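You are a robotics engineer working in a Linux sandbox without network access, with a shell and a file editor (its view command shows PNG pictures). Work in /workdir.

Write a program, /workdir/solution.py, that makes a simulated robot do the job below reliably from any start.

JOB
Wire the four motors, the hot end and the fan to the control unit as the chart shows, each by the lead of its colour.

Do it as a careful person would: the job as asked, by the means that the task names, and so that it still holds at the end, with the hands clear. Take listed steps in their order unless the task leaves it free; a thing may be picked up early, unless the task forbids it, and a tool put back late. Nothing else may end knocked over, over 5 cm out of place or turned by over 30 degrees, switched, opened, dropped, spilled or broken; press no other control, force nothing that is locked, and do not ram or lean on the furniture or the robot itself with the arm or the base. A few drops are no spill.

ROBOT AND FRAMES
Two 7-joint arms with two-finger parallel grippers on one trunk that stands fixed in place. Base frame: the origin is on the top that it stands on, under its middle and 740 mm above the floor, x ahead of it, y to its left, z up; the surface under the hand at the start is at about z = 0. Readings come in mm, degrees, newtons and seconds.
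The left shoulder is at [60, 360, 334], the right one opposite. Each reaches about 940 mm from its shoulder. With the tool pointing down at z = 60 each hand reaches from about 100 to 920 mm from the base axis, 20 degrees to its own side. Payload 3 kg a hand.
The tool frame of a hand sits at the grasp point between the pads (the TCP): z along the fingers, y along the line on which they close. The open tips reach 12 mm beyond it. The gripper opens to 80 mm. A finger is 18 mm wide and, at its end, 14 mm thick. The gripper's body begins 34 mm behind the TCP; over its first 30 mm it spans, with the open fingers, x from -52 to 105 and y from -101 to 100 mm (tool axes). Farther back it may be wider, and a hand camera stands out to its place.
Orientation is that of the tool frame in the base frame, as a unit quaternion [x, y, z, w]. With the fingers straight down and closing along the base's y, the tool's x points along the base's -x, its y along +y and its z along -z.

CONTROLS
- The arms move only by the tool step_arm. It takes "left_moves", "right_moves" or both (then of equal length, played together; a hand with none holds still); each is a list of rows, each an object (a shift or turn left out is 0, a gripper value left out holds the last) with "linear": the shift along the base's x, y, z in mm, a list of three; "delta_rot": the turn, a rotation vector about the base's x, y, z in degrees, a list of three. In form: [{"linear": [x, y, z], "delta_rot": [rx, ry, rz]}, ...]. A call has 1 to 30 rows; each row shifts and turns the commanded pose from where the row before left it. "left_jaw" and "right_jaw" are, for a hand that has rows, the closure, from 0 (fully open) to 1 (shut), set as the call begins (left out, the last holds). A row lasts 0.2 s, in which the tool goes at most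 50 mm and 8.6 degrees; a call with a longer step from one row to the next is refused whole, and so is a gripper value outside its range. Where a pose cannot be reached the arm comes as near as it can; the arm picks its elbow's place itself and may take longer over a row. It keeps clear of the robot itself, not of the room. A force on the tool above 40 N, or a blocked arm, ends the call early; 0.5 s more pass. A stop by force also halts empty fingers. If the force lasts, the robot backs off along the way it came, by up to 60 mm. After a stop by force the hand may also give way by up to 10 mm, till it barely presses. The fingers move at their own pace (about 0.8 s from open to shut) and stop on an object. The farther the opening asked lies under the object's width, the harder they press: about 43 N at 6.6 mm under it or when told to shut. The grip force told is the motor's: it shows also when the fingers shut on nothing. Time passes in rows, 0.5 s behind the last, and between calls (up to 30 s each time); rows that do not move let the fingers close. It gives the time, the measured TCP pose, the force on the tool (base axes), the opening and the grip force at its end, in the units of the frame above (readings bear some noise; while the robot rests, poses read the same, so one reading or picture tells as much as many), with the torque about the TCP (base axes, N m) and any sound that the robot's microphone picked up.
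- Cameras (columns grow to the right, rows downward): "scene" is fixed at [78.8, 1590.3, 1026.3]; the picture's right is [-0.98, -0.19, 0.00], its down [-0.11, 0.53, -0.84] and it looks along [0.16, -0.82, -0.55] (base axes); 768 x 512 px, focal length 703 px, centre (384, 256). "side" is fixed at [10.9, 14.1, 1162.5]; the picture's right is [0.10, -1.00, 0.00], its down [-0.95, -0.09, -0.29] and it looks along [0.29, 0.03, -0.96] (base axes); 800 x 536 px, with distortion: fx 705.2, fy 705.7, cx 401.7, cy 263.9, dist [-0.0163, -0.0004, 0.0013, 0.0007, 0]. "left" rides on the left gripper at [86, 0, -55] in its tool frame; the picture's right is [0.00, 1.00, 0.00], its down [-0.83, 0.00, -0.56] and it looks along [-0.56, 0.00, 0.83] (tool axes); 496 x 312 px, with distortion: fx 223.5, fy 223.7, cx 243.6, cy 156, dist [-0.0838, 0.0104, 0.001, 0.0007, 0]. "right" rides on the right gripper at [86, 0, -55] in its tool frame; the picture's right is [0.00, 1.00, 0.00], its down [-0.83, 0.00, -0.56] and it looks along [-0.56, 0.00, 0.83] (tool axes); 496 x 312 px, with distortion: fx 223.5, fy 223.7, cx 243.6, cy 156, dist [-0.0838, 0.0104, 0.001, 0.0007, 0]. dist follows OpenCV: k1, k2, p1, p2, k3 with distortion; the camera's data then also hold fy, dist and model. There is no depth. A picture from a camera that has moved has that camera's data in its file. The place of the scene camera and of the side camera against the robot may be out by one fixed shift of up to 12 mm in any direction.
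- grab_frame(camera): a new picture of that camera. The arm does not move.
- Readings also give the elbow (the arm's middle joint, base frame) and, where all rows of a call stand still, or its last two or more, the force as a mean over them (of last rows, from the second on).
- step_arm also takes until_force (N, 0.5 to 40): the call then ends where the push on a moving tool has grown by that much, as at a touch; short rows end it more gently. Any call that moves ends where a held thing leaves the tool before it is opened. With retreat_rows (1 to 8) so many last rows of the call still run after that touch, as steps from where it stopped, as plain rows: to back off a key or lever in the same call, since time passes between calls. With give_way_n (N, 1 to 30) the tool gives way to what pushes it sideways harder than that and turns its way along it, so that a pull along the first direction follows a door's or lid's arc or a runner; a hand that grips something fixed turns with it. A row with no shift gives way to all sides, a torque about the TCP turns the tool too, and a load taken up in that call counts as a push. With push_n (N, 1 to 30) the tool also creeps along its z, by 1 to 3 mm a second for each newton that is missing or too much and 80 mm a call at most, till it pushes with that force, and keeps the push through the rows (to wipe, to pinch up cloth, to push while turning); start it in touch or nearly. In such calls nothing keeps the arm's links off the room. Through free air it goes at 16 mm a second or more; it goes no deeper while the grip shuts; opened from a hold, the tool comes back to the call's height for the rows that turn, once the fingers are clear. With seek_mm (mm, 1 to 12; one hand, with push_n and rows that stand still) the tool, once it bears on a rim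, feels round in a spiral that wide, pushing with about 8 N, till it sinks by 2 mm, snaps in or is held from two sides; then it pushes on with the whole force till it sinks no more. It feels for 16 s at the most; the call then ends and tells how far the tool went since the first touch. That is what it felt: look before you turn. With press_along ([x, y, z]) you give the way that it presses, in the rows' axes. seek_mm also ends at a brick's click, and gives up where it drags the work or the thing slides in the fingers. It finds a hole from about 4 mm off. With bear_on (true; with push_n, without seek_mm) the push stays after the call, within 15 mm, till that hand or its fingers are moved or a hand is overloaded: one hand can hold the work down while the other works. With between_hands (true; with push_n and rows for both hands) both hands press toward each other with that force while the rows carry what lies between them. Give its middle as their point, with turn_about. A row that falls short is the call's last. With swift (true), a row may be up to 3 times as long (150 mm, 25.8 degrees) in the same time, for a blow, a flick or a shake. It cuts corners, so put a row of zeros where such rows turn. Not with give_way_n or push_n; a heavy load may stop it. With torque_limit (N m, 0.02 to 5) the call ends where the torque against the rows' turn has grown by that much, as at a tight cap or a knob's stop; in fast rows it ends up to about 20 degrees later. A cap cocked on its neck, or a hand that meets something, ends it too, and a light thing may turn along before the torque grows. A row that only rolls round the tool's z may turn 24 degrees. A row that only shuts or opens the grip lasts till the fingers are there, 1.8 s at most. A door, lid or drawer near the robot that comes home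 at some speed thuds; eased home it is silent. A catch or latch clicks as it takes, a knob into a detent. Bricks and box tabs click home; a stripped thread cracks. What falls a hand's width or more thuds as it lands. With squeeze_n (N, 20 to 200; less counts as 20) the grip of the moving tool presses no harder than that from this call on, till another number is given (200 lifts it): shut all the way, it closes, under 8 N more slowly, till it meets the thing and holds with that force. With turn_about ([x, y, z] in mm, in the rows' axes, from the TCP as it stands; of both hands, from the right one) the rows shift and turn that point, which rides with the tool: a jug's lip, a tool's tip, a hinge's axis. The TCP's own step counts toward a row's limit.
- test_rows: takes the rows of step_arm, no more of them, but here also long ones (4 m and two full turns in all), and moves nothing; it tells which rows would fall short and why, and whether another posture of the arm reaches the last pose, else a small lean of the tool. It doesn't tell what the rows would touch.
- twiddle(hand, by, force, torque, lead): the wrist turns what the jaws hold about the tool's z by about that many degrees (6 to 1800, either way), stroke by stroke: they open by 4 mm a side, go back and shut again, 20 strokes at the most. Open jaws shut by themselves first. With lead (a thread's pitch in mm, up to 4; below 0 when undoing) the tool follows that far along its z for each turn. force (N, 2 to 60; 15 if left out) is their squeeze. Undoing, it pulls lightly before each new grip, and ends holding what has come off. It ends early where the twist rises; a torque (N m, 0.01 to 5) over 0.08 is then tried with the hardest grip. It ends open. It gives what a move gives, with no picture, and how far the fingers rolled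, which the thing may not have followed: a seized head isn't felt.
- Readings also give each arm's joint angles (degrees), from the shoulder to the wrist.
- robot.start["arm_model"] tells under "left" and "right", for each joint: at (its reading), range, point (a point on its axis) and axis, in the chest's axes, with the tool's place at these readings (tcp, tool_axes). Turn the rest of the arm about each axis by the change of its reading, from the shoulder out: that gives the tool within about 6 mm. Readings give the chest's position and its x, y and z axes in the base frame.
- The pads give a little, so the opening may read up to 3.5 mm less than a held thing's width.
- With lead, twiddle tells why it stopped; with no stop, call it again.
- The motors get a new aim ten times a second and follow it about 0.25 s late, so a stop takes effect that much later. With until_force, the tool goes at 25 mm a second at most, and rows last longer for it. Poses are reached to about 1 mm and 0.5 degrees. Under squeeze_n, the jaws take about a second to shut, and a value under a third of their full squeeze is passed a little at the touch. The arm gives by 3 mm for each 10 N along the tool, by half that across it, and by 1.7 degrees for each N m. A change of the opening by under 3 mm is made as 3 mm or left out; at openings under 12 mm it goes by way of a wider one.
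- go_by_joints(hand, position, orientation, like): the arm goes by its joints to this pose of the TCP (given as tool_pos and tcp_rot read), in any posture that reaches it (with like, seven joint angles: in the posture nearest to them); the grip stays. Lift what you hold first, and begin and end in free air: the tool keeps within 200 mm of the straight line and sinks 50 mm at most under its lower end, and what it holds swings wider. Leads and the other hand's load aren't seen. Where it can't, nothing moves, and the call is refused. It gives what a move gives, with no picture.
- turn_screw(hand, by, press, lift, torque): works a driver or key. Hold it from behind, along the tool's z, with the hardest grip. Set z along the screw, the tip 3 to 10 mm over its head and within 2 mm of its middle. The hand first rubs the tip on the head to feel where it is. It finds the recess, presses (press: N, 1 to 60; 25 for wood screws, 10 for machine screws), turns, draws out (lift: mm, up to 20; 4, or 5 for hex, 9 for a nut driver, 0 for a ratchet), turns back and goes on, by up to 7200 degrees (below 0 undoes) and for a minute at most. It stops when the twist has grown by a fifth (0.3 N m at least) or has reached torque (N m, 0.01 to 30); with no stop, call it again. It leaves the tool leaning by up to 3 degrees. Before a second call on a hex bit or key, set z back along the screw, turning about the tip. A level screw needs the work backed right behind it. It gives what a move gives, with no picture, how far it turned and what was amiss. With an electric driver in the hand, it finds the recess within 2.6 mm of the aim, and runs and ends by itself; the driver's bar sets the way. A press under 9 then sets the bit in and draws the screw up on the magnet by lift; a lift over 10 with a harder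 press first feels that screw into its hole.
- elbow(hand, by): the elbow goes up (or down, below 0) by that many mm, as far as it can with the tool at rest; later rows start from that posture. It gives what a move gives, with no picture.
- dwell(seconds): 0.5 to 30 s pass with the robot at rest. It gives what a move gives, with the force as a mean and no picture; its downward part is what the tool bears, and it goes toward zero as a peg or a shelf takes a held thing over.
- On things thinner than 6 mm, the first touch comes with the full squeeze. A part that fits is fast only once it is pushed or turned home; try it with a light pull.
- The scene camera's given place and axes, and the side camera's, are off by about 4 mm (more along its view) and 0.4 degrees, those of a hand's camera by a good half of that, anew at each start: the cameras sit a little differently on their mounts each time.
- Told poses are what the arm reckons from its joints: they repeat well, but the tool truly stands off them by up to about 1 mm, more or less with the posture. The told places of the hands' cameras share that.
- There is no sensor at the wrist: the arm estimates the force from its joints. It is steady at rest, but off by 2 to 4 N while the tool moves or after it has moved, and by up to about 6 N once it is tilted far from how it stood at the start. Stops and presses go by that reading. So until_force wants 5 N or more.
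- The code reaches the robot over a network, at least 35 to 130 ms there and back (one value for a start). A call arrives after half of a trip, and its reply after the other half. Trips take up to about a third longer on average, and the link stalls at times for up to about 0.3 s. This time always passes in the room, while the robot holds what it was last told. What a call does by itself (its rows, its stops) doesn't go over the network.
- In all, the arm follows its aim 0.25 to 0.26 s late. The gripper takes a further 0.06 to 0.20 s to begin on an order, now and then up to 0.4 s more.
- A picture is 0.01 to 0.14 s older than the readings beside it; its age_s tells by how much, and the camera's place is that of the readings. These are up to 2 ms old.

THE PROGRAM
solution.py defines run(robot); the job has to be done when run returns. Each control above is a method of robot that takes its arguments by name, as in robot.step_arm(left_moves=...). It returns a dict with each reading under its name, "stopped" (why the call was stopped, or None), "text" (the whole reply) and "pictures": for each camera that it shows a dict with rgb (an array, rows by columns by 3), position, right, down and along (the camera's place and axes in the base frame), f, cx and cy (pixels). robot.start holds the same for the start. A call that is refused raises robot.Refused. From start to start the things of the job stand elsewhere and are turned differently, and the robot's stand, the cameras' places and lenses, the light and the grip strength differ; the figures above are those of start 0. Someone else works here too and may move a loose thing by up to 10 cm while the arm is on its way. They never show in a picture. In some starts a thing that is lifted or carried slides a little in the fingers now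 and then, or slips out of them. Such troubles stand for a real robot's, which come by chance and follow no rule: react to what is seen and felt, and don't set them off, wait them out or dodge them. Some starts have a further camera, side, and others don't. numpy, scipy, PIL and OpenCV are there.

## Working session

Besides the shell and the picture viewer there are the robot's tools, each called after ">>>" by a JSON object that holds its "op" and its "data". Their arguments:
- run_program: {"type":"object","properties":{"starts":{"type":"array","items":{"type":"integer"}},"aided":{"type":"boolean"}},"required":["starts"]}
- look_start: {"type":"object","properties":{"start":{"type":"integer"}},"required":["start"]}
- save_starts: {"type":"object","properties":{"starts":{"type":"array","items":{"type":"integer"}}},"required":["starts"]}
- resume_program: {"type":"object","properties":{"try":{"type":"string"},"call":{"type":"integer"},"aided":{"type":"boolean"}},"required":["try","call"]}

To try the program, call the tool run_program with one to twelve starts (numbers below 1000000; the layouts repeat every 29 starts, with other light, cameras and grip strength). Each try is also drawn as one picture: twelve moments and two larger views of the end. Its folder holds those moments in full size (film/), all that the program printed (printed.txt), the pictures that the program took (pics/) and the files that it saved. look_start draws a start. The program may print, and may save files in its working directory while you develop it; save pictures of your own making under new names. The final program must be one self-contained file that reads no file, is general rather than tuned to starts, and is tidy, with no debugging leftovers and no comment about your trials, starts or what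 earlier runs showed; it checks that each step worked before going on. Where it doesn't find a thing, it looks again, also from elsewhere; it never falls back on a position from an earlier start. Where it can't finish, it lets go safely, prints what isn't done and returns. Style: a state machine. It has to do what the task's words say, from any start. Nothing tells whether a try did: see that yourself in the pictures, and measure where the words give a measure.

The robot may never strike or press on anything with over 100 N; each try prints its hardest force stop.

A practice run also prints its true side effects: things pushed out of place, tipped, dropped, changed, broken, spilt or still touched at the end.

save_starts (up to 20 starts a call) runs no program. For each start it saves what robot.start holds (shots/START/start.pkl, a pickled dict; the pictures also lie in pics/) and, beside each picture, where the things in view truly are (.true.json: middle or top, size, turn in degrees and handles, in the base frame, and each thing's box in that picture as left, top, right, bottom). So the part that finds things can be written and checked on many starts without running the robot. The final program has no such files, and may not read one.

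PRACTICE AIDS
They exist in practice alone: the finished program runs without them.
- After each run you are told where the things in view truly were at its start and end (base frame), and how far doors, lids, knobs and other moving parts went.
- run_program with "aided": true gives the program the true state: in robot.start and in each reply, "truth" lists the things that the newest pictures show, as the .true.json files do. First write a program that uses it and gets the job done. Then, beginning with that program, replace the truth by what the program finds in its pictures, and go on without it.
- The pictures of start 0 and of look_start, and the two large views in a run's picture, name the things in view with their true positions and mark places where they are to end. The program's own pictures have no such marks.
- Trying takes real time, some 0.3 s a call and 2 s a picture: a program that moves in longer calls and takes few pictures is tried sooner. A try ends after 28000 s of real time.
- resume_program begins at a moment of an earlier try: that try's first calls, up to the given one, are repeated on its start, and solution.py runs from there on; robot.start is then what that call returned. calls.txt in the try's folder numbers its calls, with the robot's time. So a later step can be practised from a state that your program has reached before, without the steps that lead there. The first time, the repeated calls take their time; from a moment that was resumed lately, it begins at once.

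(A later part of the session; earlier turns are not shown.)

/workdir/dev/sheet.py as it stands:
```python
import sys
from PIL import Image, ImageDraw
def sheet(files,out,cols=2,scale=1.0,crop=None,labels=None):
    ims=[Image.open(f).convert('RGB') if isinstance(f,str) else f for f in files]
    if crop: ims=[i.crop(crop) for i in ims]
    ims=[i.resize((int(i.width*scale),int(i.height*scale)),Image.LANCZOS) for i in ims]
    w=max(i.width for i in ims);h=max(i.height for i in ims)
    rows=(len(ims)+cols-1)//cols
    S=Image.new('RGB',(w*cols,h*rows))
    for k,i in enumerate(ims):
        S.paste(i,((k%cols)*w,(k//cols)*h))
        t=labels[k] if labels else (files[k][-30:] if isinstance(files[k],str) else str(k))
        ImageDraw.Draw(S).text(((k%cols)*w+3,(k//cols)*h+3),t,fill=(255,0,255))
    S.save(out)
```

```bash
cd /workdir; cat dev/parts/30_view.py dev/parts/32_fit.py dev/parts/34_plugs.py
```

```text
# --------------------------------------------------------------------------- seeing

class View:
    """A hand camera's picture, white-balanced, and the map from the room into it."""

    def __init__(self, picture, shift=0.0):
        self.origin = np.array(picture['position']) + shift
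        self.axes = np.array([picture['right'], picture['down'], picture['along']])
        self.focus = np.array([picture['f'], picture.get('fy', picture['f'])])
        self.centre = np.array([picture['cx'], picture['cy']])
        self.dist = picture.get('dist', [0] * 5)
        rgb = picture['rgb'].astype(np.float32) + 1
        pixels = rgb[::4, ::4].reshape(-1, 3)
        grey = pixels[(pixels.min(1) > 0.7 * pixels.max(1)) & (pixels.max(1) < 240)]
        cast = np.median(grey / grey.mean(1, keepdims=True), axis=0) if len(grey) else 1
        self.rgb = (rgb / cast).astype(np.float32)
        self.white = self.rgb.min(2)
        hue = cv2.cvtColor(self.rgb / 255, cv2.COLOR_RGB2HSV)[..., 0]
        off = abs(unwrap(hue - np.array([wire.hue for wire in CHART.values()])[:, None, None]))
        strength = np.clip((self.rgb.max(2) - self.white) / (self.rgb.max(2) + 20) - 0.1, 0, 1)
        self.tints = dict(zip(COLOURS, ((off == off.min(0)) * (off < 25) * strength).astype(np.float32)))
        # Glare shifts the hue of a plug's band, so bands are matched more loosely than cables.
        self.bands = dict(zip(COLOURS, ((off < 38) * strength).astype(np.float32)))
        self.size = np.array(self.white.shape[::-1])
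        self.finger_row = self.centre[1] + 0.26 * self.focus[1]

    def project(self, points):
        local = (points - self.origin) @ self.axes.T
        depth = np.maximum(local[..., 2], 1e-3)
        x, y = (np.clip(local[..., k] / depth, -1.8, 1.8) for k in (0, 1))
        k1, k2, p1, p2, k3 = self.dist
        r2 = x * x + y * y
        gain = 1 + r2 * (k1 + r2 * (k2 + r2 * k3))
        bent = np.stack([x * gain + 2 * p1 * x * y + p2 * (r2 + 2 * x * x),
                         y * gain + p1 * (r2 + 2 * y * y) + 2 * p2 * x * y], -1)
        return bent * self.focus + self.centre

    def shows(self, points):
        """Which points lie in the picture, clear of the part that the fingers may hide?"""
        pixel = self.project(points)
        return ((pixel > 2) & (pixel < [self.size[0] - 3, self.finger_row])).all(-1)

    def sample(self, image, points):
        """The image's values at a two-dimensional array of points in the room."""
        pixel = self.project(points).astype(np.float32)
        return cv2.remap(image, pixel[..., 0], pixel[..., 1], cv2.INTER_LINEAR, borderMode=cv2.BORDER_REPLICATE)


def spot_unit(view):
    """Find the control unit by its row of white labels. Gives (match from 0 to 1, Rig)."""
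    cell, top = 2.0, 59.0
    x, y = np.meshgrid(np.arange(4, 70, cell), np.arange(-104, 105, cell), indexing='ij')
    labels = (abs(x - 21.5) < 11.5) & (abs(y) < 96) & (abs((y % 32) - 16) < 15)
    template = cv2.GaussianBlur(labels.astype(np.float32), (0, 0), 0.8)
    xs, ys = np.arange(-250, 250, cell), np.arange(-450, 450, cell)
    grid = lattice(xs, ys, [top]).reshape(len(xs), len(ys), 3)
    best = (0.0, None)
    for yaw in range(-12, 13, 2):
        points = grid @ turn(yaw).T + at_height(view.origin, 0)
        flat = np.where(view.shows(points), view.sample(view.white, points), 120).astype(np.float32)
        match = cv2.matchTemplate(flat, template, cv2.TM_CCOEFF_NORMED)
        row, column = np.unravel_index(match.argmax(), match.shape)
        if match[row, column] > best[0]:
            origin = points[row, column] - turn(yaw) @ [x[0, 0], y[0, 0], 0]
            best = (float(match[row, column]), Rig(origin[0], origin[1], yaw))
    return best


def edges(*lines):
    """Points along lines, each given as (one end, other end, the way to its bright side)."""
    points, ways = [], []
    for start, end, way in lines:
        count = max(2, int(np.linalg.norm(np.subtract(end, start)) / 1.5))
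        points += list(np.linspace(start, end, count))
        ways += [way] * count
    return np.array([points, ways], float)


def mirrored(model):
    """An edge model together with its mirror image in y."""
    return np.concatenate([model, model * [1, -1, 1]], axis=1)


def edge_match(view, image, model, places, axes, blur, scale=40.0):
    """How well the model's edges show in the image, for each of many poses of the model.
    In a colour image any change counts, whichever side is the brighter."""
    points = places[:, None] + model[0] @ axes.transpose(0, 2, 1)
    ways = model[1] @ axes.transpose(0, 2, 1)
    rays = points - view.origin
    distance = np.linalg.norm(rays, axis=2, keepdims=True)
    across = np.sqrt(np.maximum(1 - ((rays * ways).sum(2, keepdims=True) / distance) ** 2, 0.1))
    step = ways * blur * distance / view.focus[0] / across
    rise = view.sample(image, points + step) - view.sample(image, points - step)
    if rise.ndim == 3:
        rise = np.linalg.norm(rise, axis=2)
    return (rise / (abs(rise) + scale)).mean(1)


def search(score, guess, spread, rounds=12, count=300):
    """Maximise score(candidates, blur) near guess, from a coarse blur to a fine one."""
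    random = np.random.default_rng(0)
    mean, scatter = np.array(guess, float), np.diag(np.square(spread))
    for blur in np.geomspace(3.0, 0.9, rounds):
        candidates = random.multivariate_normal(mean, scatter, count)
        best = candidates[np.argsort(score(candidates, blur))[-count // 8:]]
        mean, scatter = best.mean(0), 0.85 * np.cov(best.T) + 0.3 * scatter
    return mean, float(score(mean[None], 1.2)[0])


def fit_mount(shots):
    """How far a hand's camera sits off its told place, in the tool frame. It is judged by the
    pads of the wide open jaws in shots (view, the tool's place, the tool's axes)."""
    y = 40 + 9.3
    pads = mirrored(edges(([9, y, -4], [9, y, 9], [0, 1, 0]),
                          ([8, y - 1, -5], [-8, y - 1, -5], [0, 1, 0]),
                          ([9, y - 8, 10.3], [9, y - 1, 10.3], [0, 0, 1])))

    def score(shifts, blur):
        return np.mean([edge_match(view, view.white, pads, tcp - shifts @ axes.T, axes[None], blur)
                        for view, tcp, axes in shots], axis=0)

    guesses = lattice([-3, 3], [0], [-3, 3])
    return max((search(score, guess, [2.5, 2.5, 2.5]) for guess in guesses), key=lambda found: found[1])[0]


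def turns(yaws, pitches=0.0, rolls=0.0):
    """As turn, for arrays of angles."""
    angles = np.stack(np.broadcast_arrays(yaws, -pitches, rolls), -1)
    return Rotation.from_euler('ZYX', angles, degrees=True).as_matrix()


def fit_rig(views, rig):
    """Refine the rig's place on the rims of the empty sockets. Gives (match, Rig)."""
    rims = []
    for wire in CHART.values():
        y, z = wire.tongue / 2 + 0.8, 3.0
        rim = mirrored(edges(([0, y, 1 - z], [0, y, z - 1], [0, 1, 0]), ([0, 1, z], [0, y - 1, z], [0, 0, 1]),
                             ([0, 1, -z], [0, y - 1, -z], [0, 0, -1]),
                             ([0, 11, -7], [0, 11, 7], [0, -1, 0])))
        rims += [rim + [[[0, place, SOCKET_Z]], [[0, 0, 0]]] for place in (wire.device, wire.unit)]
    rims = np.concatenate(rims, axis=1)
    seen = [rims[:, view.shows(rig.world(rims[0])) & (abs(rig.local(view.origin)[1] - rims[0, :, 1]) < 130)]
            for view in views]

    def score(poses, blur):
        return np.mean([edge_match(view, view.white, model, poses * [1, 1, 0], turns(poses[:, 2]), blur)
                        for view, model in zip(views, seen)], axis=0)

    place, match = search(score, [*rig.origin[:2], rig.yaw], [3, 4, 1])
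    return match, Rig(*place)


Plug = namedtuple('Plug', 'colour p yaw match pitch roll', defaults=(0.0, 0.0))
PLUG_OUTLINE = lattice(np.arange(-12, 21, 4), [-8, 0, 8], [0])


def evenly(signs):
    """A mean over the last axis that is low where any one of the signs is missing."""
    return np.exp(np.log(np.clip(signs, 0.01, 1)).mean(-1))


def distinct(plugs):
    """The best of these sightings first, without repeats of the same plug."""
    kept = []
    for plug in sorted(plugs, key=lambda plug: -plug.match):
        if all(span(plug.p, other.p) > (28 if plug.colour == other.colour else 12) for other in kept):
            kept.append(plug)
    return kept


def spot_plugs(view, middle, reach, colours=COLOURS):
    """Plugs on the table within reach (x, y) of middle: a pale body, a band, a cable behind."""
    xs, ys = (np.arange(m - r - 30, m + r + 30) for m, r in zip(middle, reach))
    tops = lattice(xs, ys, [2 * PLUG_Z]).reshape(len(xs), len(ys), 3)
    white = view.sample(view.white, tops)
    shown = view.shows(tops)
    pale = cv2.dilate(cv2.blur(white, (7, 7)), np.ones((15, 15))) > 1.12 * cv2.blur(white, (61, 61))
    usable = np.zeros_like(pale)
    usable[30:-30:2, 30:-30:2] = (pale & ndimage.minimum_filter(shown, 21))[30:-30:2, 30:-30:2]
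    yaws = np.arange(-180, 180, 10.0)
    spin = turns(yaws)[:, :2, :2]

    def probe(image, cells, points):
        """The image at points given from the band's middle, for every cell and yaw."""
        offsets = np.rint(np.einsum('aij,pj->api', spin, points)).astype(int)
        return image[cells[:, 0, None, None] + offsets[..., 0], cells[:, 1, None, None] + offsets[..., 1]]

    plugs = []
    for colour in colours:
        stripe = view.sample(view.bands[colour], tops)
        tint = cv2.dilate(view.sample(view.tints[colour], tops), np.ones((5, 5)))
        cells = np.argwhere(usable & (stripe > 0.06))
        if not len(cells):
            continue
        table = np.median(probe(white, cells, lattice([0, 8, 16, 24], [-15, 15])), axis=2, keepdims=True)
        body = evenly(probe(white, cells, np.vstack([lattice([8, 13], [-5, 0, 5]), [[18, 0], [23, 0]]])) / table - 1)
        band = evenly(probe(stripe, cells, lattice([0], [-6, -2, 2, 6]))
                      - probe(stripe, cells, lattice([8], [-6, -2, 2, 6])).mean(2, keepdims=True))
        cable = evenly(probe(tint, cells, lattice([-12, -17, -22], [0])))
        runs_on = probe(tint, cells, np.array([22 * ahead(a)[:2] for a in range(-110, 111, 20)])).max(2)
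        match = np.cbrt(body * band * cable) * (cable > 0.04) * (1 - 0.5 * np.minimum(runs_on / cable, 1))
        while match.max() > 0.1:
            cell, way = np.unravel_index(match.argmax(), match.shape)
            p = at_height(tops[tuple(cells[cell])], PLUG_Z) + 6.5 * ahead(yaws[way])
            plugs.append(Plug(colour, p, yaws[way], float(match.max())))
            match[np.hypot(*(cells - cells[cell]).T) < 26] = 0
    return distinct(plugs)


def spot_again(view, plug, period=360):
    """A plug as a closer view shows it, or None. With a period of 180 it may point either way."""
    for seen in spot_plugs(view, plug.p[:2], (25, 25), [plug.colour]):
        slant = (seen.yaw - plug.yaw + 90) % period - 90
        if abs(slant) < 40:
            return seen._replace(yaw=plug.yaw + slant)
    return None


def spot_cable(view, place):
    """A place on a lead, moved sideways to where a view from behind shows the lead; or None."""
    shifts = np.arange(-14, 15.0)
    points = place.p + lattice(np.arange(-8, 9, 2), shifts, [0]).reshape(-1, len(shifts), 3) @ turn(place.yaw).T
    profile = view.sample(view.tints[place.colour], points).mean(0)
    if profile.max() < 0.08:
        return None
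    return place._replace(p=place.p + np.average(shifts, weights=profile ** 2) * ahead(place.yaw + 90))


# A plug's edges in its own frame, as seen from behind and above: the pale body's and the band's.
BODY_EDGES = mirrored(edges(
    ([-9.7, 0.8, 5.5], [-9.7, 7, 5.5], [-1, 0, 0]), ([-3.1, 0.8, 5.5], [-3.1, 7, 5.5], [1, 0, 0]),
    ([-1, 8, 5.5], [11, 8, 5.5], [0, -1, 0]), ([-12, 8, -4.5], [-12, 8, 4.5], [0, -1, 0]),
    ([-12, 4, -5.3], [-12, 7.1, -5.3], [0, 0, 1]), ([-12, 4.5, -5.3], [-12, 6.5, -5.3], [0, 0, 1]),
    ([19.1, 0.4, 1.8], [19.1, 3.5, 1.8], [-1, 0, 0]), ([19.1, 1, 1.8], [19.1, 3, 1.8], [-1, 0, 0])))
BAND_EDGES = mirrored(edges(
    ([-9.5, 0.8, 5.5], [-9.5, 7, 5.5], [1, 0, 0]), ([-3.2, 0.8, 5.5], [-3.2, 7, 5.5], [-1, 0, 0]),
    ([-9, 8.1, 5.5], [-4, 8.1, 5.5], [0, -1, 0]), ([-19, 3.1, 0], [-13, 3.1, 0], [0, -1, 0])))


def plug_match(view, colour, places, axes, blur):
    return (0.6 * edge_match(view, view.white, BODY_EDGES, places, axes, blur)
            + 0.4 * edge_match(view, view.bands[colour], BAND_EDGES, places, axes, blur, scale=0.15))


def fit_plug(views, plug, shape=(1, 1, 1)):
    """Refine a plug's pose from views taken behind and above it. If it does not seem to lie
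    flat, try the shape that it has when it stands on its edge."""
    def score(poses, blur):
        axes, rise = turns(*poses[:, 3:].T) * shape, poses[:, 2] - PLUG_Z * shape[2]
        lean = np.square(poses[:, 4:] / 75).sum(1) + np.square(rise / np.where(rise < 0, 15, 50))
        return np.mean([plug_match(view, plug.colour, poses[:, :3], axes, blur) for view in views], 0) - lean

    found, match = search(score, [*plug.p, plug.yaw, 0, 0], [2.5, 2.5, 1.5, 6, 6, 6], rounds=16)
    fits = [Plug(plug.colour, found[:3], found[3], match, *found[4:])]
    if match < 0.45 and shape[1] == 1:
        fits.append(fit_plug(views, plug, shape=(1, 11 / 16, 16 / 11)))
    return max(fits, key=lambda fit: fit.match)


def most_beyond(image, sense):
    """For each pixel, the image's highest value in an arc a little below (1) or above (-1) it."""
    down, right = np.mgrid[-21:22, -21:22]
    reach = np.hypot(down, right)
    arc = (reach > 14) & (reach < 21.5) & (sense * down > 0.42 * reach)
    return cv2.dilate(image, arc.astype(np.uint8), borderValue=0)


def leans(plug):
    """Does a bend in its cable keep this hanging plug from pointing down?"""
    return abs(plug.pitch + 90) > 22


def spot_hanging(views, plug):
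    """The band of a plug that hangs near this one: where all views show the lead's colour ending thickly."""
    shifts = np.arange(-110, 111, 2.5)
    places = plug.p + lattice(shifts, shifts, shifts).reshape(-1, len(shifts), 3)
    signs = []
    for view in views:
        blob = cv2.GaussianBlur(view.bands[plug.colour], (0, 0), 2.2)
        ends = (blob - most_beyond(blob, 1)) * np.minimum(most_beyond(view.tints[plug.colour], -1) / 0.2, 1)
        signs.append(view.sample(ends, places) * view.shows(places))
    return places.reshape(-1, 3)[evenly(np.stack(signs, -1)).argmax()]


# A hanging plug with its corner at +y, +z towards the camera: the band round two faces, the
# body's outline, and the sleeve and the cable as they show from straight above.
ACROSS = np.array([0, 0.82, -0.57])
RING_EDGES = edges(*(((x, y0, z0), (x, y1, z1), (way, 0, 0)) for x, way in [(-9.6, 1), (-3.2, -1)]
                     for y0, z0, y1, z1 in [(-6.5, 5.6, 7.5, 5.6), (8.1, 4.5, 8.1, -2)]),
                   *(((-8.5, y, z), (-4.5, y, z), -np.sign(y) * ACROSS) for y, z in [(-8.1, 5.6), (8.1, -5.6)] * 4))
FLANK_EDGES = edges(*(((-1, y, z), (11, y, z), ACROSS) for y, z in [(-8, 5.5), (8, -5.5)]))
STEM_EDGES = mirrored(edges(([-19, 3.1, 0], [-14, 3.1, 0], [0, -1, 0]), ([-30, 2, 0], [-22, 2, 0], [0, -1, 0])))


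def fit_hanging(views, plug):
    """Refine a hanging plug's pose. It may be twisted any way, and lean to a side as well."""
    def match(view, places, axes, blur):
        band, rays = view.bands[plug.colour], view.origin - places
        cornered = axes * np.where(np.einsum('nij,ni->nj', axes, rays) * [0, 1, 1] < 0, -1, 1)[:, None]
        sideways = np.cross(rays, axes[..., 0])
        facing = np.stack([axes[..., 0], sideways / np.linalg.norm(sideways, axis=1)[:, None], 0 * rays], -1)
        return (0.55 * edge_match(view, band, RING_EDGES, places, cornered, blur, scale=0.15)
                + 0.3 * edge_match(view, band, STEM_EDGES, places, facing, blur, scale=0.15)
                + 0.15 * edge_match(view, view.rgb, FLANK_EDGES, places, cornered, blur))

    def score(poses, blur):
        axes = turns(poses[:, 3], poses[:, 4]) @ turns(poses[:, 5])
        doubt = 0.015 * np.tanh(np.square((poses[:, 4:] - [-90, 0]) / 20)).sum(1)
        return np.mean([match(view, poses[:, :3], axes, blur) for view in views], 0) - doubt

    found, match = search(score, [*plug.p, plug.yaw, plug.pitch, plug.roll], [3, 3, 2, 15, 12, 12], rounds=18)
    return Plug(plug.colour, found[:3], found[3], match, *found[4:])


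def find_hanging(views, expected):
    """A hanging plug, as expected or else twisted, or leaning on a bent cable."""
    band = spot_hanging(views, expected)

    def fit(yaw, pitch):
        return fit_hanging(views, expected._replace(p=band + 6.4 * turn(yaw, pitch)[:, 0], yaw=yaw, pitch=pitch))

    plug = fit(expected.yaw, expected.pitch)
    if leans(expected):
        plug = max(plug, fit_hanging(views, expected), key=lambda plug: plug.match)
    for twist, lean in [(-55, 0), (55, 0), *product((-45, 0, 45, 90), (-50, 50))]:
        if lean and plug.match > 0.55:
            break
        other = fit(expected.yaw + twist, lean - 90)
        plug = other if other.match > plug.match + 0.02 else plug
    return plug


def fit_seated(view, colour, seat, yaw):
    """A plug at its socket, found by how far it stands out and how it is cocked."""
    poses = lattice(np.arange(-12, 2, 0.5), np.arange(-2, 2.1, 0.5), [-1.5, -0.5], [-4, -2, 0, 2, 4])
    places = seat + poses[:, :3] @ turn(yaw).T
    matches = plug_match(view, colour, places, turns(yaw + poses[:, 3]), 1.2)
    return Plug(colour, places[matches.argmax()], yaw, matches.max())


# What shows of a plug between the pads: the band's edges, and the two ends against the room.
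HELD_BAND = mirrored(edges(([-9.6, 0.7, 5.5], [-9.6, 6.5, 5.5], [1, 0, 0]), ([-3.2, 0.7, 5.5], [-3.2, 6.5, 5.5], [-1, 0, 0]),
                           ([-17, 3.1, 0], [-13, 3.4, 0], [0, -1, 0])))
HELD_ENDS = mirrored(edges(([-12, 4, -5.3], [-12, 7, -5.3], [0, 0, 1]), ([-12, 4.7, -5.3], [-12, 6.3, -5.3], [0, 0, 1]),
                           ([11.8, 4.6, 5.5], [11.8, 6.8, 5.5], [1, 0, 0]), ([19.1, 0.5, 1.8], [19.1, 3, 1.8], [1, 0, 0])))


def fit_held(view, held, tcp, frame):
    """A held plug's pose in the hand's upright frame (x ahead, z up), from the last one known.
    One picture tells little about the depth, so the plug is taken to have kept that."""
    ray = (tcp + frame @ held.p - view.origin) @ frame
    ray /= np.linalg.norm(ray)

    def score(poses, blur):
        places, axes = tcp + poses[:, :3] @ frame.T, frame @ turns(poses[:, 3], poses[:, 4])
        doubt = (np.square([(poses[:, :3] - held.p) @ ray / 8, poses[:, 1] / 12, poses[:, 3] / 40]).sum(0)
                 + 0.06 * np.tanh(abs(poses[:, 4] - held.pitch) / 8))
        return (0.6 * edge_match(view, view.bands[held.colour], HELD_BAND, places, axes, blur, scale=0.15)
                + 0.4 * edge_match(view, view.rgb, HELD_ENDS, places, axes, blur) - doubt)

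    found, match = search(score, [*held.p, 0, held.pitch], [2.5, 0.7, 2.5, 1.5, 7], rounds=18, count=400)
    return Plug(held.colour, found[:3], found[3], match, found[4])
```

```bash
cd /workdir; cat dev/lg.sh; cat dev/svs.py; cat dev/pv.py; cat dev/data.py; dev/lg.sh 072_start9 "options|plan|survey|Setback|finish" 260
```

```text
#!/bin/bash
# compact log: lg.sh RUN_startS [grep pattern]
sed 's/Pose(p=array//g; s/array//g; s/stopped in row [0-9]* ([a-z]* hand): //; s/Grip(back=//; s/above=//; s/tilt=//g' /workdir/runs/$1/log.txt | sed 's/grasp \[[^]]*\] \[[^]]*\]/grasp/' | grep -v '^    open' | grep "${2:-.}" | cut -c1-${3:-150}
# survey pictures of runs as top views:  svs.py "run:start:idx,idx ..." [res]
import sys,time; sys.path.insert(0,'dev')
from t_survey import *
def surveys(run,start):
    D=list(data(run,'survey',start)); out=[]
    for a,b in zip(D[::2],D[1::2]): out.append(([view(S,a),view(S,b)],S.Rig(*b['rig']),a['file'][-15:-11]))
    return out
if __name__=='__main__':
    res=float(sys.argv[2]) if len(sys.argv)>2 else 2.0
    ims=[];lab=[]
    for spec in sys.argv[1].split():
      run,start,idx=spec.split(':'); L=surveys(run,start)
      for i in eval(f'[{idx}]'):
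        vs,rig,n=L[i]; sv=S.Survey(vs,rig,set()); im,px=picture(sv,res)
        for c in S.COLOURS:
            for p in sv.plugs[c]: cv2.line(im,px(p.p),px(p.p+40*S.ahead(p.yaw)),RGB[c],1)
        ims.append(Image.fromarray(im).crop((int(100/res),int(50/res),int(1140/res),int(490/res)))); lab.append(f'{start}: {i} {n}')
    sheet(ims,'view/a.png',cols=2 if res<2 else 3,labels=lab)
# raw pictures of a run: pv.py RUN_startS "i,j,k" [scale] [crop]
import sys,glob,pickle; sys.path.insert(0,'dev')
from sheet import *
fs=[glob.glob(f'runs/{sys.argv[1]}/d{i:03d}_*.pkl')[0] for i in eval(sys.argv[2])]
sc=float(sys.argv[3]) if len(sys.argv)>3 else 1; crop=eval(sys.argv[4]) if len(sys.argv)>4 else None
ims=[Image.fromarray(pickle.load(open(f,'rb'))['pic']['rgb']) for f in fs]
w=(crop[2]-crop[0] if crop else 496)*sc
sheet(ims,'view/a.png',cols=max(1,min(len(ims),int(1560//w))),scale=sc,crop=crop,labels=[f.split('/')[-1][:-4] for f in fs])
import pickle,glob,sys,re,numpy as np,importlib.util
from scipy.spatial.transform import Rotation
sys.path.insert(0,'/workdir/dev')
from sheet import *
np.set_printoptions(precision=2,suppress=True,linewidth=200)
def lib():
    src=''.join(open(f).read() for f in sorted(glob.glob('/workdir/dev/parts/[0-9]*.py')))
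    open('/tmp/sol.py','w').write(src)
    spec=importlib.util.spec_from_file_location('sol','/tmp/sol.py'); m=importlib.util.module_from_spec(spec); sys.modules['sol']=m; spec.loader.exec_module(m); return m
def data(run,tag='*',start='*'):
    for f in sorted(glob.glob(f'/workdir/runs/{run}_start{start}/d*_{tag}.pkl'),key=lambda f:(int(re.search(r'start(\d+)',f).group(1)),f)):
        d=pickle.load(open(f,'rb')); d['file']=f; d['start']=int(re.search(r'start(\d+)',f).group(1)); h=d['hand']; st=d['state']
        d['p']=np.array(st[h+'_tool_pos']); d['R']=Rotation.from_quat(st[h+'_tcp_rot']).as_matrix(); d['w']=st[h+'_width']
        yield d
def things(d):
    t=d['truth']; return t['things'] if isinstance(t,dict) else t
_M={}
def mounts(S,run='011'):
    import collections,os
    R=collections.defaultdict(list)
    for d in data(run):
        if d['tag'] in('first','survey'): R[d['start'],d['hand']].append((S.View(d['pic']),d['p'],d['R']))
    for k,v in R.items(): _M[k]=S.fit_mount(v)
    return _M
def view(S,d): return S.View(d['pic'],d['R']@(d['mount'] if 'mount' in d else _M[d['start'],d['hand']]))
def cam(d):
    c=dict(d['pic']); c['position']=np.array(c['position'])+d['R']@_M[d['start'],d['hand']]; return c
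```

```bash
cd /workdir; dev/lg.sh 072_start9 "options\|plan\|survey\|Setback\|finish" 260; python dev/svs.py "072:9:0,1,2,3,4,5" 1.6
```

```text
survey t 36.7 real 29 d 8 seated 0
  options [(251, 'green', 'l', 'pick'), (265, 'blue', 'l', 'pick'), (331, 'purple', 'r', 'pinch'), (400, 'orange', 'r', 'pinch'), (404, 'red', 'l', 'pick'), (512, 'yellow', 'l', 'pick')]
  plan left green pick 251 (([354., 570.]), 90) 2, 10.3, 0, opening=26) 700 90
survey t 127.1 real 186 d 19 seated 2
  options [(84, 'red', 'l', 'pick'), (337, 'purple', 'r', 'pinch'), (400, 'orange', 'r', 'pinch'), (512, 'yellow', 'l', 'pick')]
  plan left red pick 84 (([206.,  69.]), -90) 2, 10.3, 0, opening=26) 700 90
survey t 203.7 real 299 d 30 seated 4
  options [(336, 'purple', 'r', 'pinch'), (400, 'orange', 'r', 'pinch'), (512, 'yellow', 'l', 'pick')]
  plan right purple pinch 336 (([354.,   9.]), 70) 0, 10.5, 0, opening=16) 650 -90
survey t 321.6 real 494 d 46 seated 6
  options [(252, 'yellow', 'l', 'pick'), (260, 'orange', 'r', 'pinch')]
  plan left yellow pick 252 (([ 232., -218.]), -70) 2, 10.3, 0, opening=26) 700 90
survey t 402.6 real 616 d 57 seated 8
  options [(260, 'orange', 'r', 'pinch')]
  plan right orange pinch 260 (([ 416., -287.]), 90) 0, 10.5, 0, opening=26) 700 90
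survey t 530.8 real 843 d 71 seated 10
  options []
survey t 535.0 real 848 d 73 seated 10
  options []
survey t 539.9 real 853 d 75 seated 10
  options []
survey t 545.5 real 859 d 77 seated 10
  options []
finish t 551.2 real 865 d 79 seated 10
```

View /workdir/view/a.png

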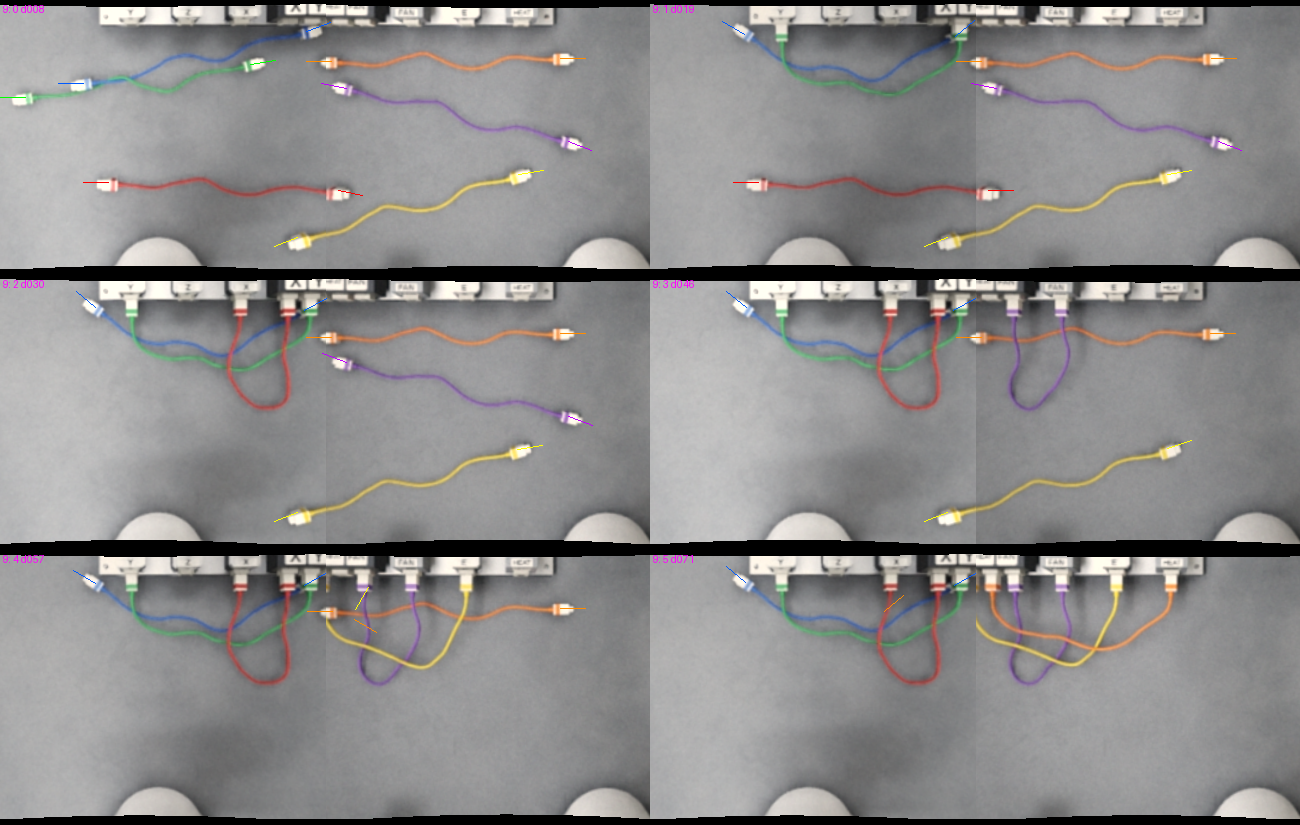

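```bash
cd /workdir; dev/lg.sh 072_start23 . 170 | grep -v "options\|seated\|carried" | head -150
```

```text
  unit [(0.85, ([464., -55.,   0.])), (0.84, ([467., -62.,   0.]))]
  unit [(0.85, ([464., -55.,   0.])), (0.84, ([467., -62.,   0.])), (0.85, ([466., -56.,   0.])), (0.84, ([468., -61.,   0.]))]
  rig left 0.49 [463.9 -59.4   0. ] 0.01 [ 3.  -0.7 -2.1]
  rig right 0.66 [465.8 -60.2   0. ] -0.01 [ 1.5 -0.7 -1.1]
  plan right red pick 206 (([280., 246.]), 110) 2, 10.3, 0, opening=26) 700 -90
  plug [282.1 246.4   5.1] [110.   1.   1.] 0.64
    grasp [282.5 244.8  14.9] 109.4 0.3 F [-0.7, -0.2, 1.5] w 15.1  
    hang [ 34. -25.  -8.  87.  -4. 118. 114.] [ 370.8 -248.9  700.8] -89.8 -0.1 F [-1.1, -1.2, -0.2] w 15.1  
  sight [ 1.4  7.8 -5.7] [14. -2.  0.] 0.66
  near [1.2 3.  0.7] [ 6.  1. -1.] 0.62
    caught [ 370.7 -159.9  368.6] 98.0 -89.2 F [3.3, 0.5, 2.9] w 15.1  
  held left [ 3.9 -1.9 -9.5] [-0.1 -1.9 -0. ] [ 0.6 -2. ] 0.66 15.1
  held right [ 1.7 -0.4 -9.8] [ 0.1 -0.4 -0. ] [ 0.5 -1.7] 0.68 15.1
  held left [ 3.5 -0.4 -9.8] [-0.4  1.5 -0.3] [-0.4 -2. ] 0.67 15.1
    push [-3.5 -0.2 -1.1] [446.5  90.8  45.6] -0.3 1.7 F [-22.1, 0.9, 6.5] w 15.1  
    seek [-3.4 -0.7 -1.3] [0.1, -0.4, -0.2] [446.6  90.3  45.4] 0.5 2.3 F [-0.7, 0.5, 1.1] w 15.1 it sank and bears ag 
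  held left [  3.3  -0.5 -10. ] [-0.2 -0.1 -0.2] [ 0.3 -5. ] 0.65 15.1
    push [ 0.1  0.3 -0.8] [449.8  90.7  44.6] -0.2 4.4 F [-13.0, 1.1, 2.1] w 15.1  snap
  held right [ 1.7  0.1 -9.4] [0.  0.4 0.4] [0.  0.3] 0.71 15.1
    push [-1.   0.6 -0.5] [453.1  20.3  45.8] 0.2 -0.5 F [-13.7, -3.4, 1.9] w 15.1  snap
  plan left green pick 232 (([206.,  17.]), -110) 2, 10.3, 0, opening=26) 700 90
  plug [207.5  19.3   5.3] [-107.   -1.   -0.] 0.62
    grasp [208.1  21.7  15.7] -107.0 -0.4 F [1.6, -0.1, 3.1] w 15.1  
    hang [ 10. -26.   5.  88.   3. 118. 106.] [369.5 250.8 700.1] 89.6 -0.1 F [0.8, 0.0, -0.8] w 15.1  
  sight [  5.4  -1.3 -12.1] [1. 1. 9.] 0.58
  near [ 0.2 -1.3  0.2] [-5.  0.  9.] 0.55
    caught [377.2 167.6 362.2] -81.4 -89.4 F [1.1, -2.4, -1.9] w 15.1  
  held right [ 4.6 -0.6 -8.7] [ 0.6 -0.6  0.8] [-0.4 -1.2] 0.63 15.1
  held left [ 3.6 -1.2 -9.5] [ 1.1 -1.2  0.9] [-0.  -0.1] 0.64 15.1
  held left [ 3.5 -0.4 -9.6] [-0.1  0.8 -0.1] [ 0.5 -0. ] 0.62 15.1
    push [-1.7 -0.5 -0.1] [448.5 250.6  46.5] -0.1 -0.7 F [-24.0, -0.8, 6.5] w 15.1  snap
  held right [ 4.4 -0.2 -8.8] [-0.2  0.5 -0.1] [0.9 1.2] 0.72 15.1
    push [-0.7  0.2 -0.9] [450.8 -11.8  44.6] 0.2 -0.2 F [-17.7, -1.4, 2.2] w 15.1  snap
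  plan left blue pinch 251 (([473., 358.]), 260) 0, 10.5, 0, opening=26) 700 -90
    pinched [2.1 3.4 0. ] [475.2 361.7  16. ] -99.8 -0.1 F [1.2, 1.4, 2.1] w 15.1  
    hang [ 21. -26.  -1.  88.  -1. 118. -70.] [369.2 250.2 698.8] -90.0 -0.2 F [0.4, 0.8, 2.0] w 15.1  
  sight [ -5.4  19.3 -21.1] [-17.  12.  -0.] 0.66
  near [ 0.5 -1.   0.4] [-5. 13.  2.] 0.62
    caught [363.5 190.7 355.5] -100.3 -77.6 F [0.3, -0.8, 0.4] w 15.1  
  held right [ 4.8 -0.4 -8.4] [ 0.8 -0.4  1.1] [ 1. -0.] 0.68 15.1
    hang [ 15. -25.   3.  87.   1. 118. 108.] [ 370.5 -248.9  700.1] -90.1 0.1 F [-1.0, -1.0, -0.6] w 15.1  
  sight [19.8  3.7  9.1] [ 67. -17.  -8.] 0.36
  sight [ 9.2 15.5 26.9] [-82.   1.  37.] 0.38
  sight [  4.8 -12.9  -2.8] [-14. -24.   1.] 0.46
    turned 60 [ 429.9 -229.8  700.4] -30.1 0.3 F [-0.1, -1.0, -1.0] w 15.1  
  sight [13.3 10.6 -1.1] [ 78. -42.  -8.] 0.43
  sight [10.3  5.4  2.8] [ 63. -44.   9.] 0.51
    turned -63 [ 369.9 -242.8  697.2] -91.8 0.1 F [-0.5, -0.9, 0.0] w 15.1  
  sight [ 6.5 21.   8.3] [-89.   9.  11.] 0.35
  sight [ 0.7 26.3 26.9] [-86.   2.  36.] 0.41
  sight [-5.  -4.7 -5.6] [-15. -26.  -0.] 0.44
    turned 60 [ 418.6 -229.7  696.5] -31.8 -0.1 F [-0.3, -1.0, 0.1] w 15.1  
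  sight [ 6.9  4.5 -4.4] [ 76. -43.  -9.] 0.44
    turned -76 [ 370.1 -239.2  700.7] -91.8 -0.1 F [-0.2, -0.7, -0.5] w 15.1  
  sight [-3.7 22.7 10.4] [ 88. -10. -14.] 0.35
  sight [-10.3  11.6  15.3] [ 27. -16.   8.] 0.35
  sight [-12.5   3.5  -5. ] [81.  4.  4.] 0.47
    turned -81 [ 432.4 -230.1  705.6] 6.7 0.2 F [-0.2, -0.6, -1.1] w 15.1  
  sight [6.7 6.1 3.4] [ 42. -32. -42.] 0.6
    turned -42 [ 409.3 -229.9  701.7] -34.4 0.0 F [0.1, -1.0, -0.3] w 15.1  
  sight [ 3.  -1.8 -0.8] [ 49. -47. -32.] 0.43
    turned -49 [ 370.2 -231.8  701.7] -83.7 -0.1 F [-0.4, -1.4, 0.3] w 15.1  
  sight [-3.5 12.3  8.8] [  7. -31.   0.] 0.32
  near [-0.3 -1.1 -0.4] [ -3. -33.  -1.] 0.31
    caught [ 370.8 -158.1  376.3] 81.2 -123.5 F [5.5, 0.6, 2.3] w 15.1  
  held left [ 5.4 -0.5 -8. ] [ 1.4 -0.5  1.5] [-1.3 -0.2] 0.27 15.1
    turned 15 [ 386.1 -241.   693.1] -69.4 -0.2 F [-0.1, -1.0, -0.6] w 15.1  
  sight [-0.2 19.6 -1.2] [ 89.  -5. -15.] 0.39
Setback: the hanging blue plug could not be caught
  plan right blue pinch 193 (([274., 154.]), 180) 0, 10.5, 0, opening=26) 700 90
    pinched [-0.6  2.1  0. ] [273.9 155.5  16.2] 190.1 -0.3 F [-0.5, 0.5, 0.4] w 10.3  
    hang [ 34. -26.  -9.  87.  -4. 118. -65.] [ 370.8 -249.4  699.4] 89.8 -0.0 F [-0.4, -1.5, -0.9] w 10.3  
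  sight [-48.4 -25.6  -4.7] [-21.  -9.   4.] 0.55
  near [-0.4 -0.4  0.3] [  5. -13.   3.] 0.52
    caught [ 326.5 -196.8  367.5] 61.4 -102.7 F [3.7, -2.0, 1.6] w 15.1  
  held left [ 3.7 -1.2 -9.9] [-0.3 -1.2 -0.4] [ 0.5 -4.2] 0.63 15.1
    hang [ 15. -26.   3.  88.   2. 118. 108.] [369.4 251.  700.8] 90.3 -0.2 F [0.1, 1.1, 0.8] w 15.1  
  sight [-14.7  48.   -9. ] [-79. -62.   6.] 0.42
  sight [-6.6 16.9  1.9] [-20. -49.   2.] 0.4
  sight [-5.7  8.8 -2.7] [-53.  17.   8.] 0.42
    turned 60 [432.  230.1 700.6] -29.5 0.1 F [-0.3, 0.6, 2.6] w 15.1  
  sight [10.4 -1.3  4.3] [-135.  -37.   11.] 0.64
    turned 135 [370.6 241.8 696.2] 91.8 0.2 F [3.6, -0.5, 2.4] w 15.1  
  sight [-4.7  6.1 -0.2] [-14. -49.  11.] 0.49
  near [ 0.1  0.7 -0.5] [ -4. -48.  11.] 0.53
    caught [364.6 177.1 366. ] -95.6 -135.0 F [1.0, -1.5, -2.3] w 15.1  
  held right [ 4.3 -0.2 -8.8] [ 0.3 -0.2  0.7] [ 1.2 -3. ] 0.69 15.1
  held left [  3.7  -1.1 -10.1] [ 0.   0.1 -0.2] [ 1.6 -5.2] 0.65 15.1
  held left [  3.7  -0.5 -10.3] [-0.1  0.5 -0.2] [ 0.8 -5.2] 0.65 15.1
    push [-0.8 -0.3 -0.5] [448.4 170.9  46.4] -0.2 4.8 F [-12.7, 0.3, 4.8] w 15.1  
    seek [ 0.5 -0.6 -0.7] [1.3, -0.1, -0.1] [449.7 170.6  46.2] -0.1 4.9 F [-1.0, 1.5, 1.9] w 15.1 it sank and bears ag snap
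  held right [  3.4  -0.2 -10.2] [-0.8  0.  -1.4] [ 0.3 -3.9] 0.75 15.1
    push [-0.6  0.2 -0.1] [451.1 -43.8  46.8] 0.1 3.4 F [-14.7, -1.2, 2.4] w 15.1  snap
  plan left orange pick 273 (([263., -42.]), 100) 2, 10.3, 0, opening=26) 700 90
  plug [265.6 -43.2   5.2] [99. -0.  0.] 0.59
    grasp [266.9 -45.   15.6] -260.9 -0.3 F [1.0, 2.7, 3.1] w 15.1  
    hang [ 21. -25.  -1.  87.  -0. 118. 110.] [370.6 250.2 701.6] 90.3 -0.2 F [2.4, -2.4, 1.5] w 14.9  
  sight [ -4.3  -7.4 -12.3] [-21.   2.   0.] 0.67
  near [-0.4  1.  -0.5] [ 5.  0. -1.] 0.63
    caught [364.1 163.8 365.1] -94.1 -79.9 F [0.6, -1.8, -1.8] w 15.1  
  held right [  6.2  -0.5 -10.7] [-0.  -0.5  0.1] [  0.5 -10. ] 0.65 15.1
  held left [  2.1  -1.4 -10.6] [ 0.1 -1.4 -0.1] [0.2 6.6] 0.61 14.9
  held right [  6.    0.2 -10.7] [-0.2  0.7 -0. ] [ -0.1 -10. ] 0.71 15.1
    push [-0.2  0.4 -1. ] [ 447.5 -370.    44.6] 0.0 11.3 F [-16.1, 0.6, 1.9] w 15.1  snap
  held left [  2.   -0.3 -10.8] [-0.1  1.1 -0.2] [0.2 6.6] 0.71 14.9
    push [-4.8 -0.5 -0.9] [ 447.2 -107.5   44.8] -0.2 -0.6 F [-25.3, 8.3, 8.0] w 14.9  
    seek [-0.5 -0.1 -0.3] [4.3, 0.4, 0.9] [ 451.5 -107.1   45.4] -1.0 -2.1 F [-2.1, 1.5, -0.2] w 15.1 it sank and bears ag snap
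  plan right purple pick 261 (([ 358., -473.]), -90) 9, 10.3, 9, opening=26) 700 -90
  plug [ 356.1 -472.1    5.6] [-90.  -0.  -2.] 0.67
   why 0 ('ik', ([ 373., -469.,   54.]), -90, 9, 331, ([  76.,   -5., -102.,  164.,  -48.,   17.,  112.]))
   why 4 ('ik', ([ 373., -469.,   54.]), -86, 9, 331, ([  76.,   -5., -102.,  164.,  -50.,   16.,  109.]))
   why -4 ('ik', ([ 399., -478.,  126.]), -94, 9, 359, ([ 28.,  12., -44., 168.,  -9.,   2.,  86.]))
   why 8 ('ik', ([ 372., -469.,   54.]), -82, 9, 330, ([  75.,   -5., -102.,  164.,  -52.,   16.,  106.]))
   why -8 ('ik', ([ 400., -478.,  126.]), -98, 9, 360, ([ 28.,  12., -44., 168.,  -9.,   2.,  86.]))
   why 12 ('ik', ([ 371., -469.,   54.]), -78, 9, 330, ([  74.,   -5., -102.,  164.,  -54.,   15.,  103.]))
   why -12 ('ik', ([ 401., -478.,  126.]), -102, 9, 360, ([ 28.,  12., -44., 168.,  -9.,   2.,  86.]))
Setback: the hand does not fit at the purple lead
  plan right purple pick 282 (([ 354., -105.]), 90) 9, 11.5, 9, opening=26) 700 -90
  plug [ 357.9 -106.7    5.5] [90. -0.  0.] 0.54
    grasp [ 357.7 -115.3   17.6] 89.7 8.4 F [0.0, -1.3, -0.3] w 14.8  
    hang [-63. -43.  35.  85.  30. 129.  74.] [ 369.  -249.1  699.8] -90.3 -0.3 F [0.5, -2.1, -0.8] w 14.8  
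  sight [ 2.6  6.6 -8.8] [10. -0. -0.] 0.58
  near [0.3 0.3 0.2] [ 3. -1. -0.] 0.57
    caught [ 373.6 -163.4  366.3] 91.1 -91.0 F [3.4, 1.3, 2.3] w 15.1  
  held left [ 4.5 -1.7 -8.9] [ 0.5 -1.7  0.6] [ 0.6 -0.8] 0.66 15.1
  held right [  6.2   0.  -13.9] [-0.5  0.  -0.7] [ 1.2 -6.8] 0.51 14.8
  held right [  6.6   0.1 -13.5] [0.3 0.1 0.4] [ 0.4 -4.6] 0.67 14.8
    push [-5.   0.4 -0.5] [ 441.7 -209.9   46. ] 0.2 11.2 F [-25.8, -0.1, 2.6] w 14.8  
    seek [-3.8  1.2  0.5] [1.3, 0.6, 0.9] [ 442.9 -209.1   47. ] -1.1 10.6 F [1.6, 0.3, -0.4] w 14.8 it sank and bears a 
  held right [  6.4  -0.  -13.9] [-0.2 -0.1 -0.4] [ 0.3 -5.3] 0.68 14.8
    push [-0.6 -0.4  0.4] [ 446.2 -209.4   48.1] 0.1 11.7 F [-13.5, 0.1, 3.0] w 14.8  snap
  held left [ 4.1 -0.4 -9.6] [-0.4  1.3 -0.6] [ 0.1 -0.8] 0.67 15.1
    push [-0.2 -0.6 -0.9] [ 449.5 -139.6   45.6] 0.0 0.5 F [-12.8, 4.4, 2.3] w 15.1  snap
  plan right yellow pinch 294 (([324., -42.]), 76) 0, 10.5, 0, opening=16) 665 -90
    pinched [ 3.5 -0.9  0. ] [326.5 -42.9  13.2] 75.5 -0.2 F [-2.0, -1.2, 0.2] w 2.5  
    hang [ -2. -31.  12.  97.   7. 113. 101.] [ 369.7 -249.3  664.3] -90.0 0.0 F [-1.1, -0.8, -0.6] w 2.5  
  sight [ -0.5 -13.5 -29.5] [-60.   1.   1.] 0.69
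    turned 60 [ 418.7 -229.5  694.2] -30.0 -0.1 F [0.3, -0.8, 0.0] w 2.5  
  sight [0.2 1.8 0.9] [4. 9. 0.] 0.67
  near [-0.2 -0.9  0.3] [-8.  4.  1.] 0.64
    caught [ 372.9 -193.9  375.3] 74.0 -86.1 F [3.3, 2.4, 3.6] w 15.1  
  held left [  3.1  -1.2 -10.9] [-0.9 -1.2 -1.4] [ 1.  -3.2] 0.68 15.1
    hang [ 15. -26.   3.  88.   1. 118. 108.] [368.7 251.2 699.8] 90.2 0.3 F [2.0, 1.1, 1.1] w 15.1  
  sight [ 5.9  3.  -5.4] [-28.   0.   8.] 0.65
    turned 28 [407.7 229.8 705.5] -61.8 -0.0 F [3.1, 2.1, 1.1] w 15.1  
  sight [ 3.  -0.9  0.2] [31.  1. -6.] 0.67
    turned -31 [369.8 245.4 704.9] 86.8 0.0 F [1.9, 2.2, 0.0] w 15.1  
  sight [-3.7 -0.6  0.5] [39.  7.  1.] 0.67
    turned -39 [413.8 229.6 703.8] 48.4 -0.1 F [1.8, 2.3, 0.8] w 15.1  
  sight [ 1.5 -1.8 -2.8] [-49.   0.   5.] 0.68
```

```bash
cd /workdir; ls runs/072_start23/*.pkl | sed 's/.*\///' | tr '\n' ' ' | cut -c1-1500; echo; dev/lg.sh 072_start23 . 170 | grep -v "options\|seated\|carried" | tail -n +150 | head -40
```

```text
d000_first.pkl d001_first.pkl d002_first.pkl d003_first.pkl d004_rig.pkl d005_rig.pkl d006_rig.pkl d007_rig.pkl d008_survey.pkl d009_survey.pkl d010_high.pkl d011_low.pkl d012_sight.pkl d013_sight.pkl d014_near.pkl d015_held.pkl d016_held.pkl d017_held.pkl d018_held.pkl d019_held.pkl d020_survey.pkl d021_survey.pkl d022_high.pkl d023_low.pkl d024_sight.pkl d025_sight.pkl d026_near.pkl d027_held.pkl d028_held.pkl d029_held.pkl d030_held.pkl d031_survey.pkl d032_survey.pkl d033_high.pkl d034_sight.pkl d035_sight.pkl d036_near.pkl d037_held.pkl d038_sight.pkl d039_sight.pkl d040_sight.pkl d041_sight.pkl d042_sight.pkl d043_sight.pkl d044_sight.pkl d045_sight.pkl d046_sight.pkl d047_sight.pkl d048_sight.pkl d049_sight.pkl d050_sight.pkl d051_sight.pkl d052_sight.pkl d053_sight.pkl d054_sight.pkl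 d055_sight.pkl d056_sight.pkl d057_sight.pkl d058_sight.pkl d059_sight.pkl d060_sight.pkl d061_sight.pkl d062_sight.pkl d063_sight.pkl d064_sight.pkl d065_sight.pkl d066_sight.pkl d067_sight.pkl d068_near.pkl d069_held.pkl d070_sight.pkl d071_sight.pkl d072_survey.pkl d073_survey.pkl d074_high.pkl d075_sight.pkl d076_sight.pkl d077_near.pkl d078_held.pkl d079_sight.pkl d080_sight.pkl d081_sight.pkl d082_sight.pkl d083_sight.pkl d084_sight.pkl d085_sight.pkl d086_sight.pkl d087_sight.pkl d088_sight.pkl d089_near.pkl d090_held.pkl d091_held.pkl d092_held.pkl d093_held.pkl d094_survey.pkl d095_survey.pkl d096_high.pkl d097_low.pkl d098_sight.pkl d099_sight.pkl d100_near.pkl d101_held.pkl d10

  sight [ 1.5 -1.8 -2.8] [-49.   0.   5.] 0.68
    turned 49 [380.9 230.  706.6] -82.1 0.2 F [3.4, 2.9, 3.0] w 15.1  
  sight [ 0.4 -8.1 -0.7] [22.  6. -8.] 0.66
  near [-0.8  2.6 -1.2] [-5.  9. -9.] 0.61
    caught [373.6 282.7 374. ] -61.2 -80.9 F [-0.3, -3.2, -1.5] w 15.1  
  held right [  2.8  -0.3 -11.3] [-1.2 -0.3 -1.8] [  1.2 -11.1] 0.61 15.1
  held left [  3.   -1.1 -11. ] [-0.1  0.1 -0.1] [1.4 0.1] 0.64 15.1
  held right [  2.6  -0.2 -11.4] [-0.2  0.  -0. ] [  0.2 -10.9] 0.75 15.1
    push [-0.4  0.  -1. ] [ 450.7 -290.    46.7] 0.2 10.2 F [-14.7, -1.1, 1.6] w 15.1  snap
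  held left [  2.4  -0.4 -12. ] [-0.6  0.7 -1. ] [ 0.1 -1.8] 0.7 14.8
    push [-1.3 -0.7  0. ] [449.8 -75.7  48.9] -0.1 1.3 F [-17.0, 5.6, 4.5] w 14.8  snap
All six leads are wired.
```

```bash
cd /workdir; python dev/pv.py 072_start23 "38,39,44,45,46,47,66,67,68,69,79,80" 1; ls runs/072_start23/ | grep -v pkl; ls runs/072_start23/film
```

```text
calls.txt
film
film.png
log.txt
pics
printed.txt
solution.py
00_0s.png
01_38s.png
02_74s.png
03_114s.png
04_161s.png
05_243s.png
06_308s.png
07_429s.png
08_595s.png
09_783s.png
10_882s.png
11_1010s.png
```

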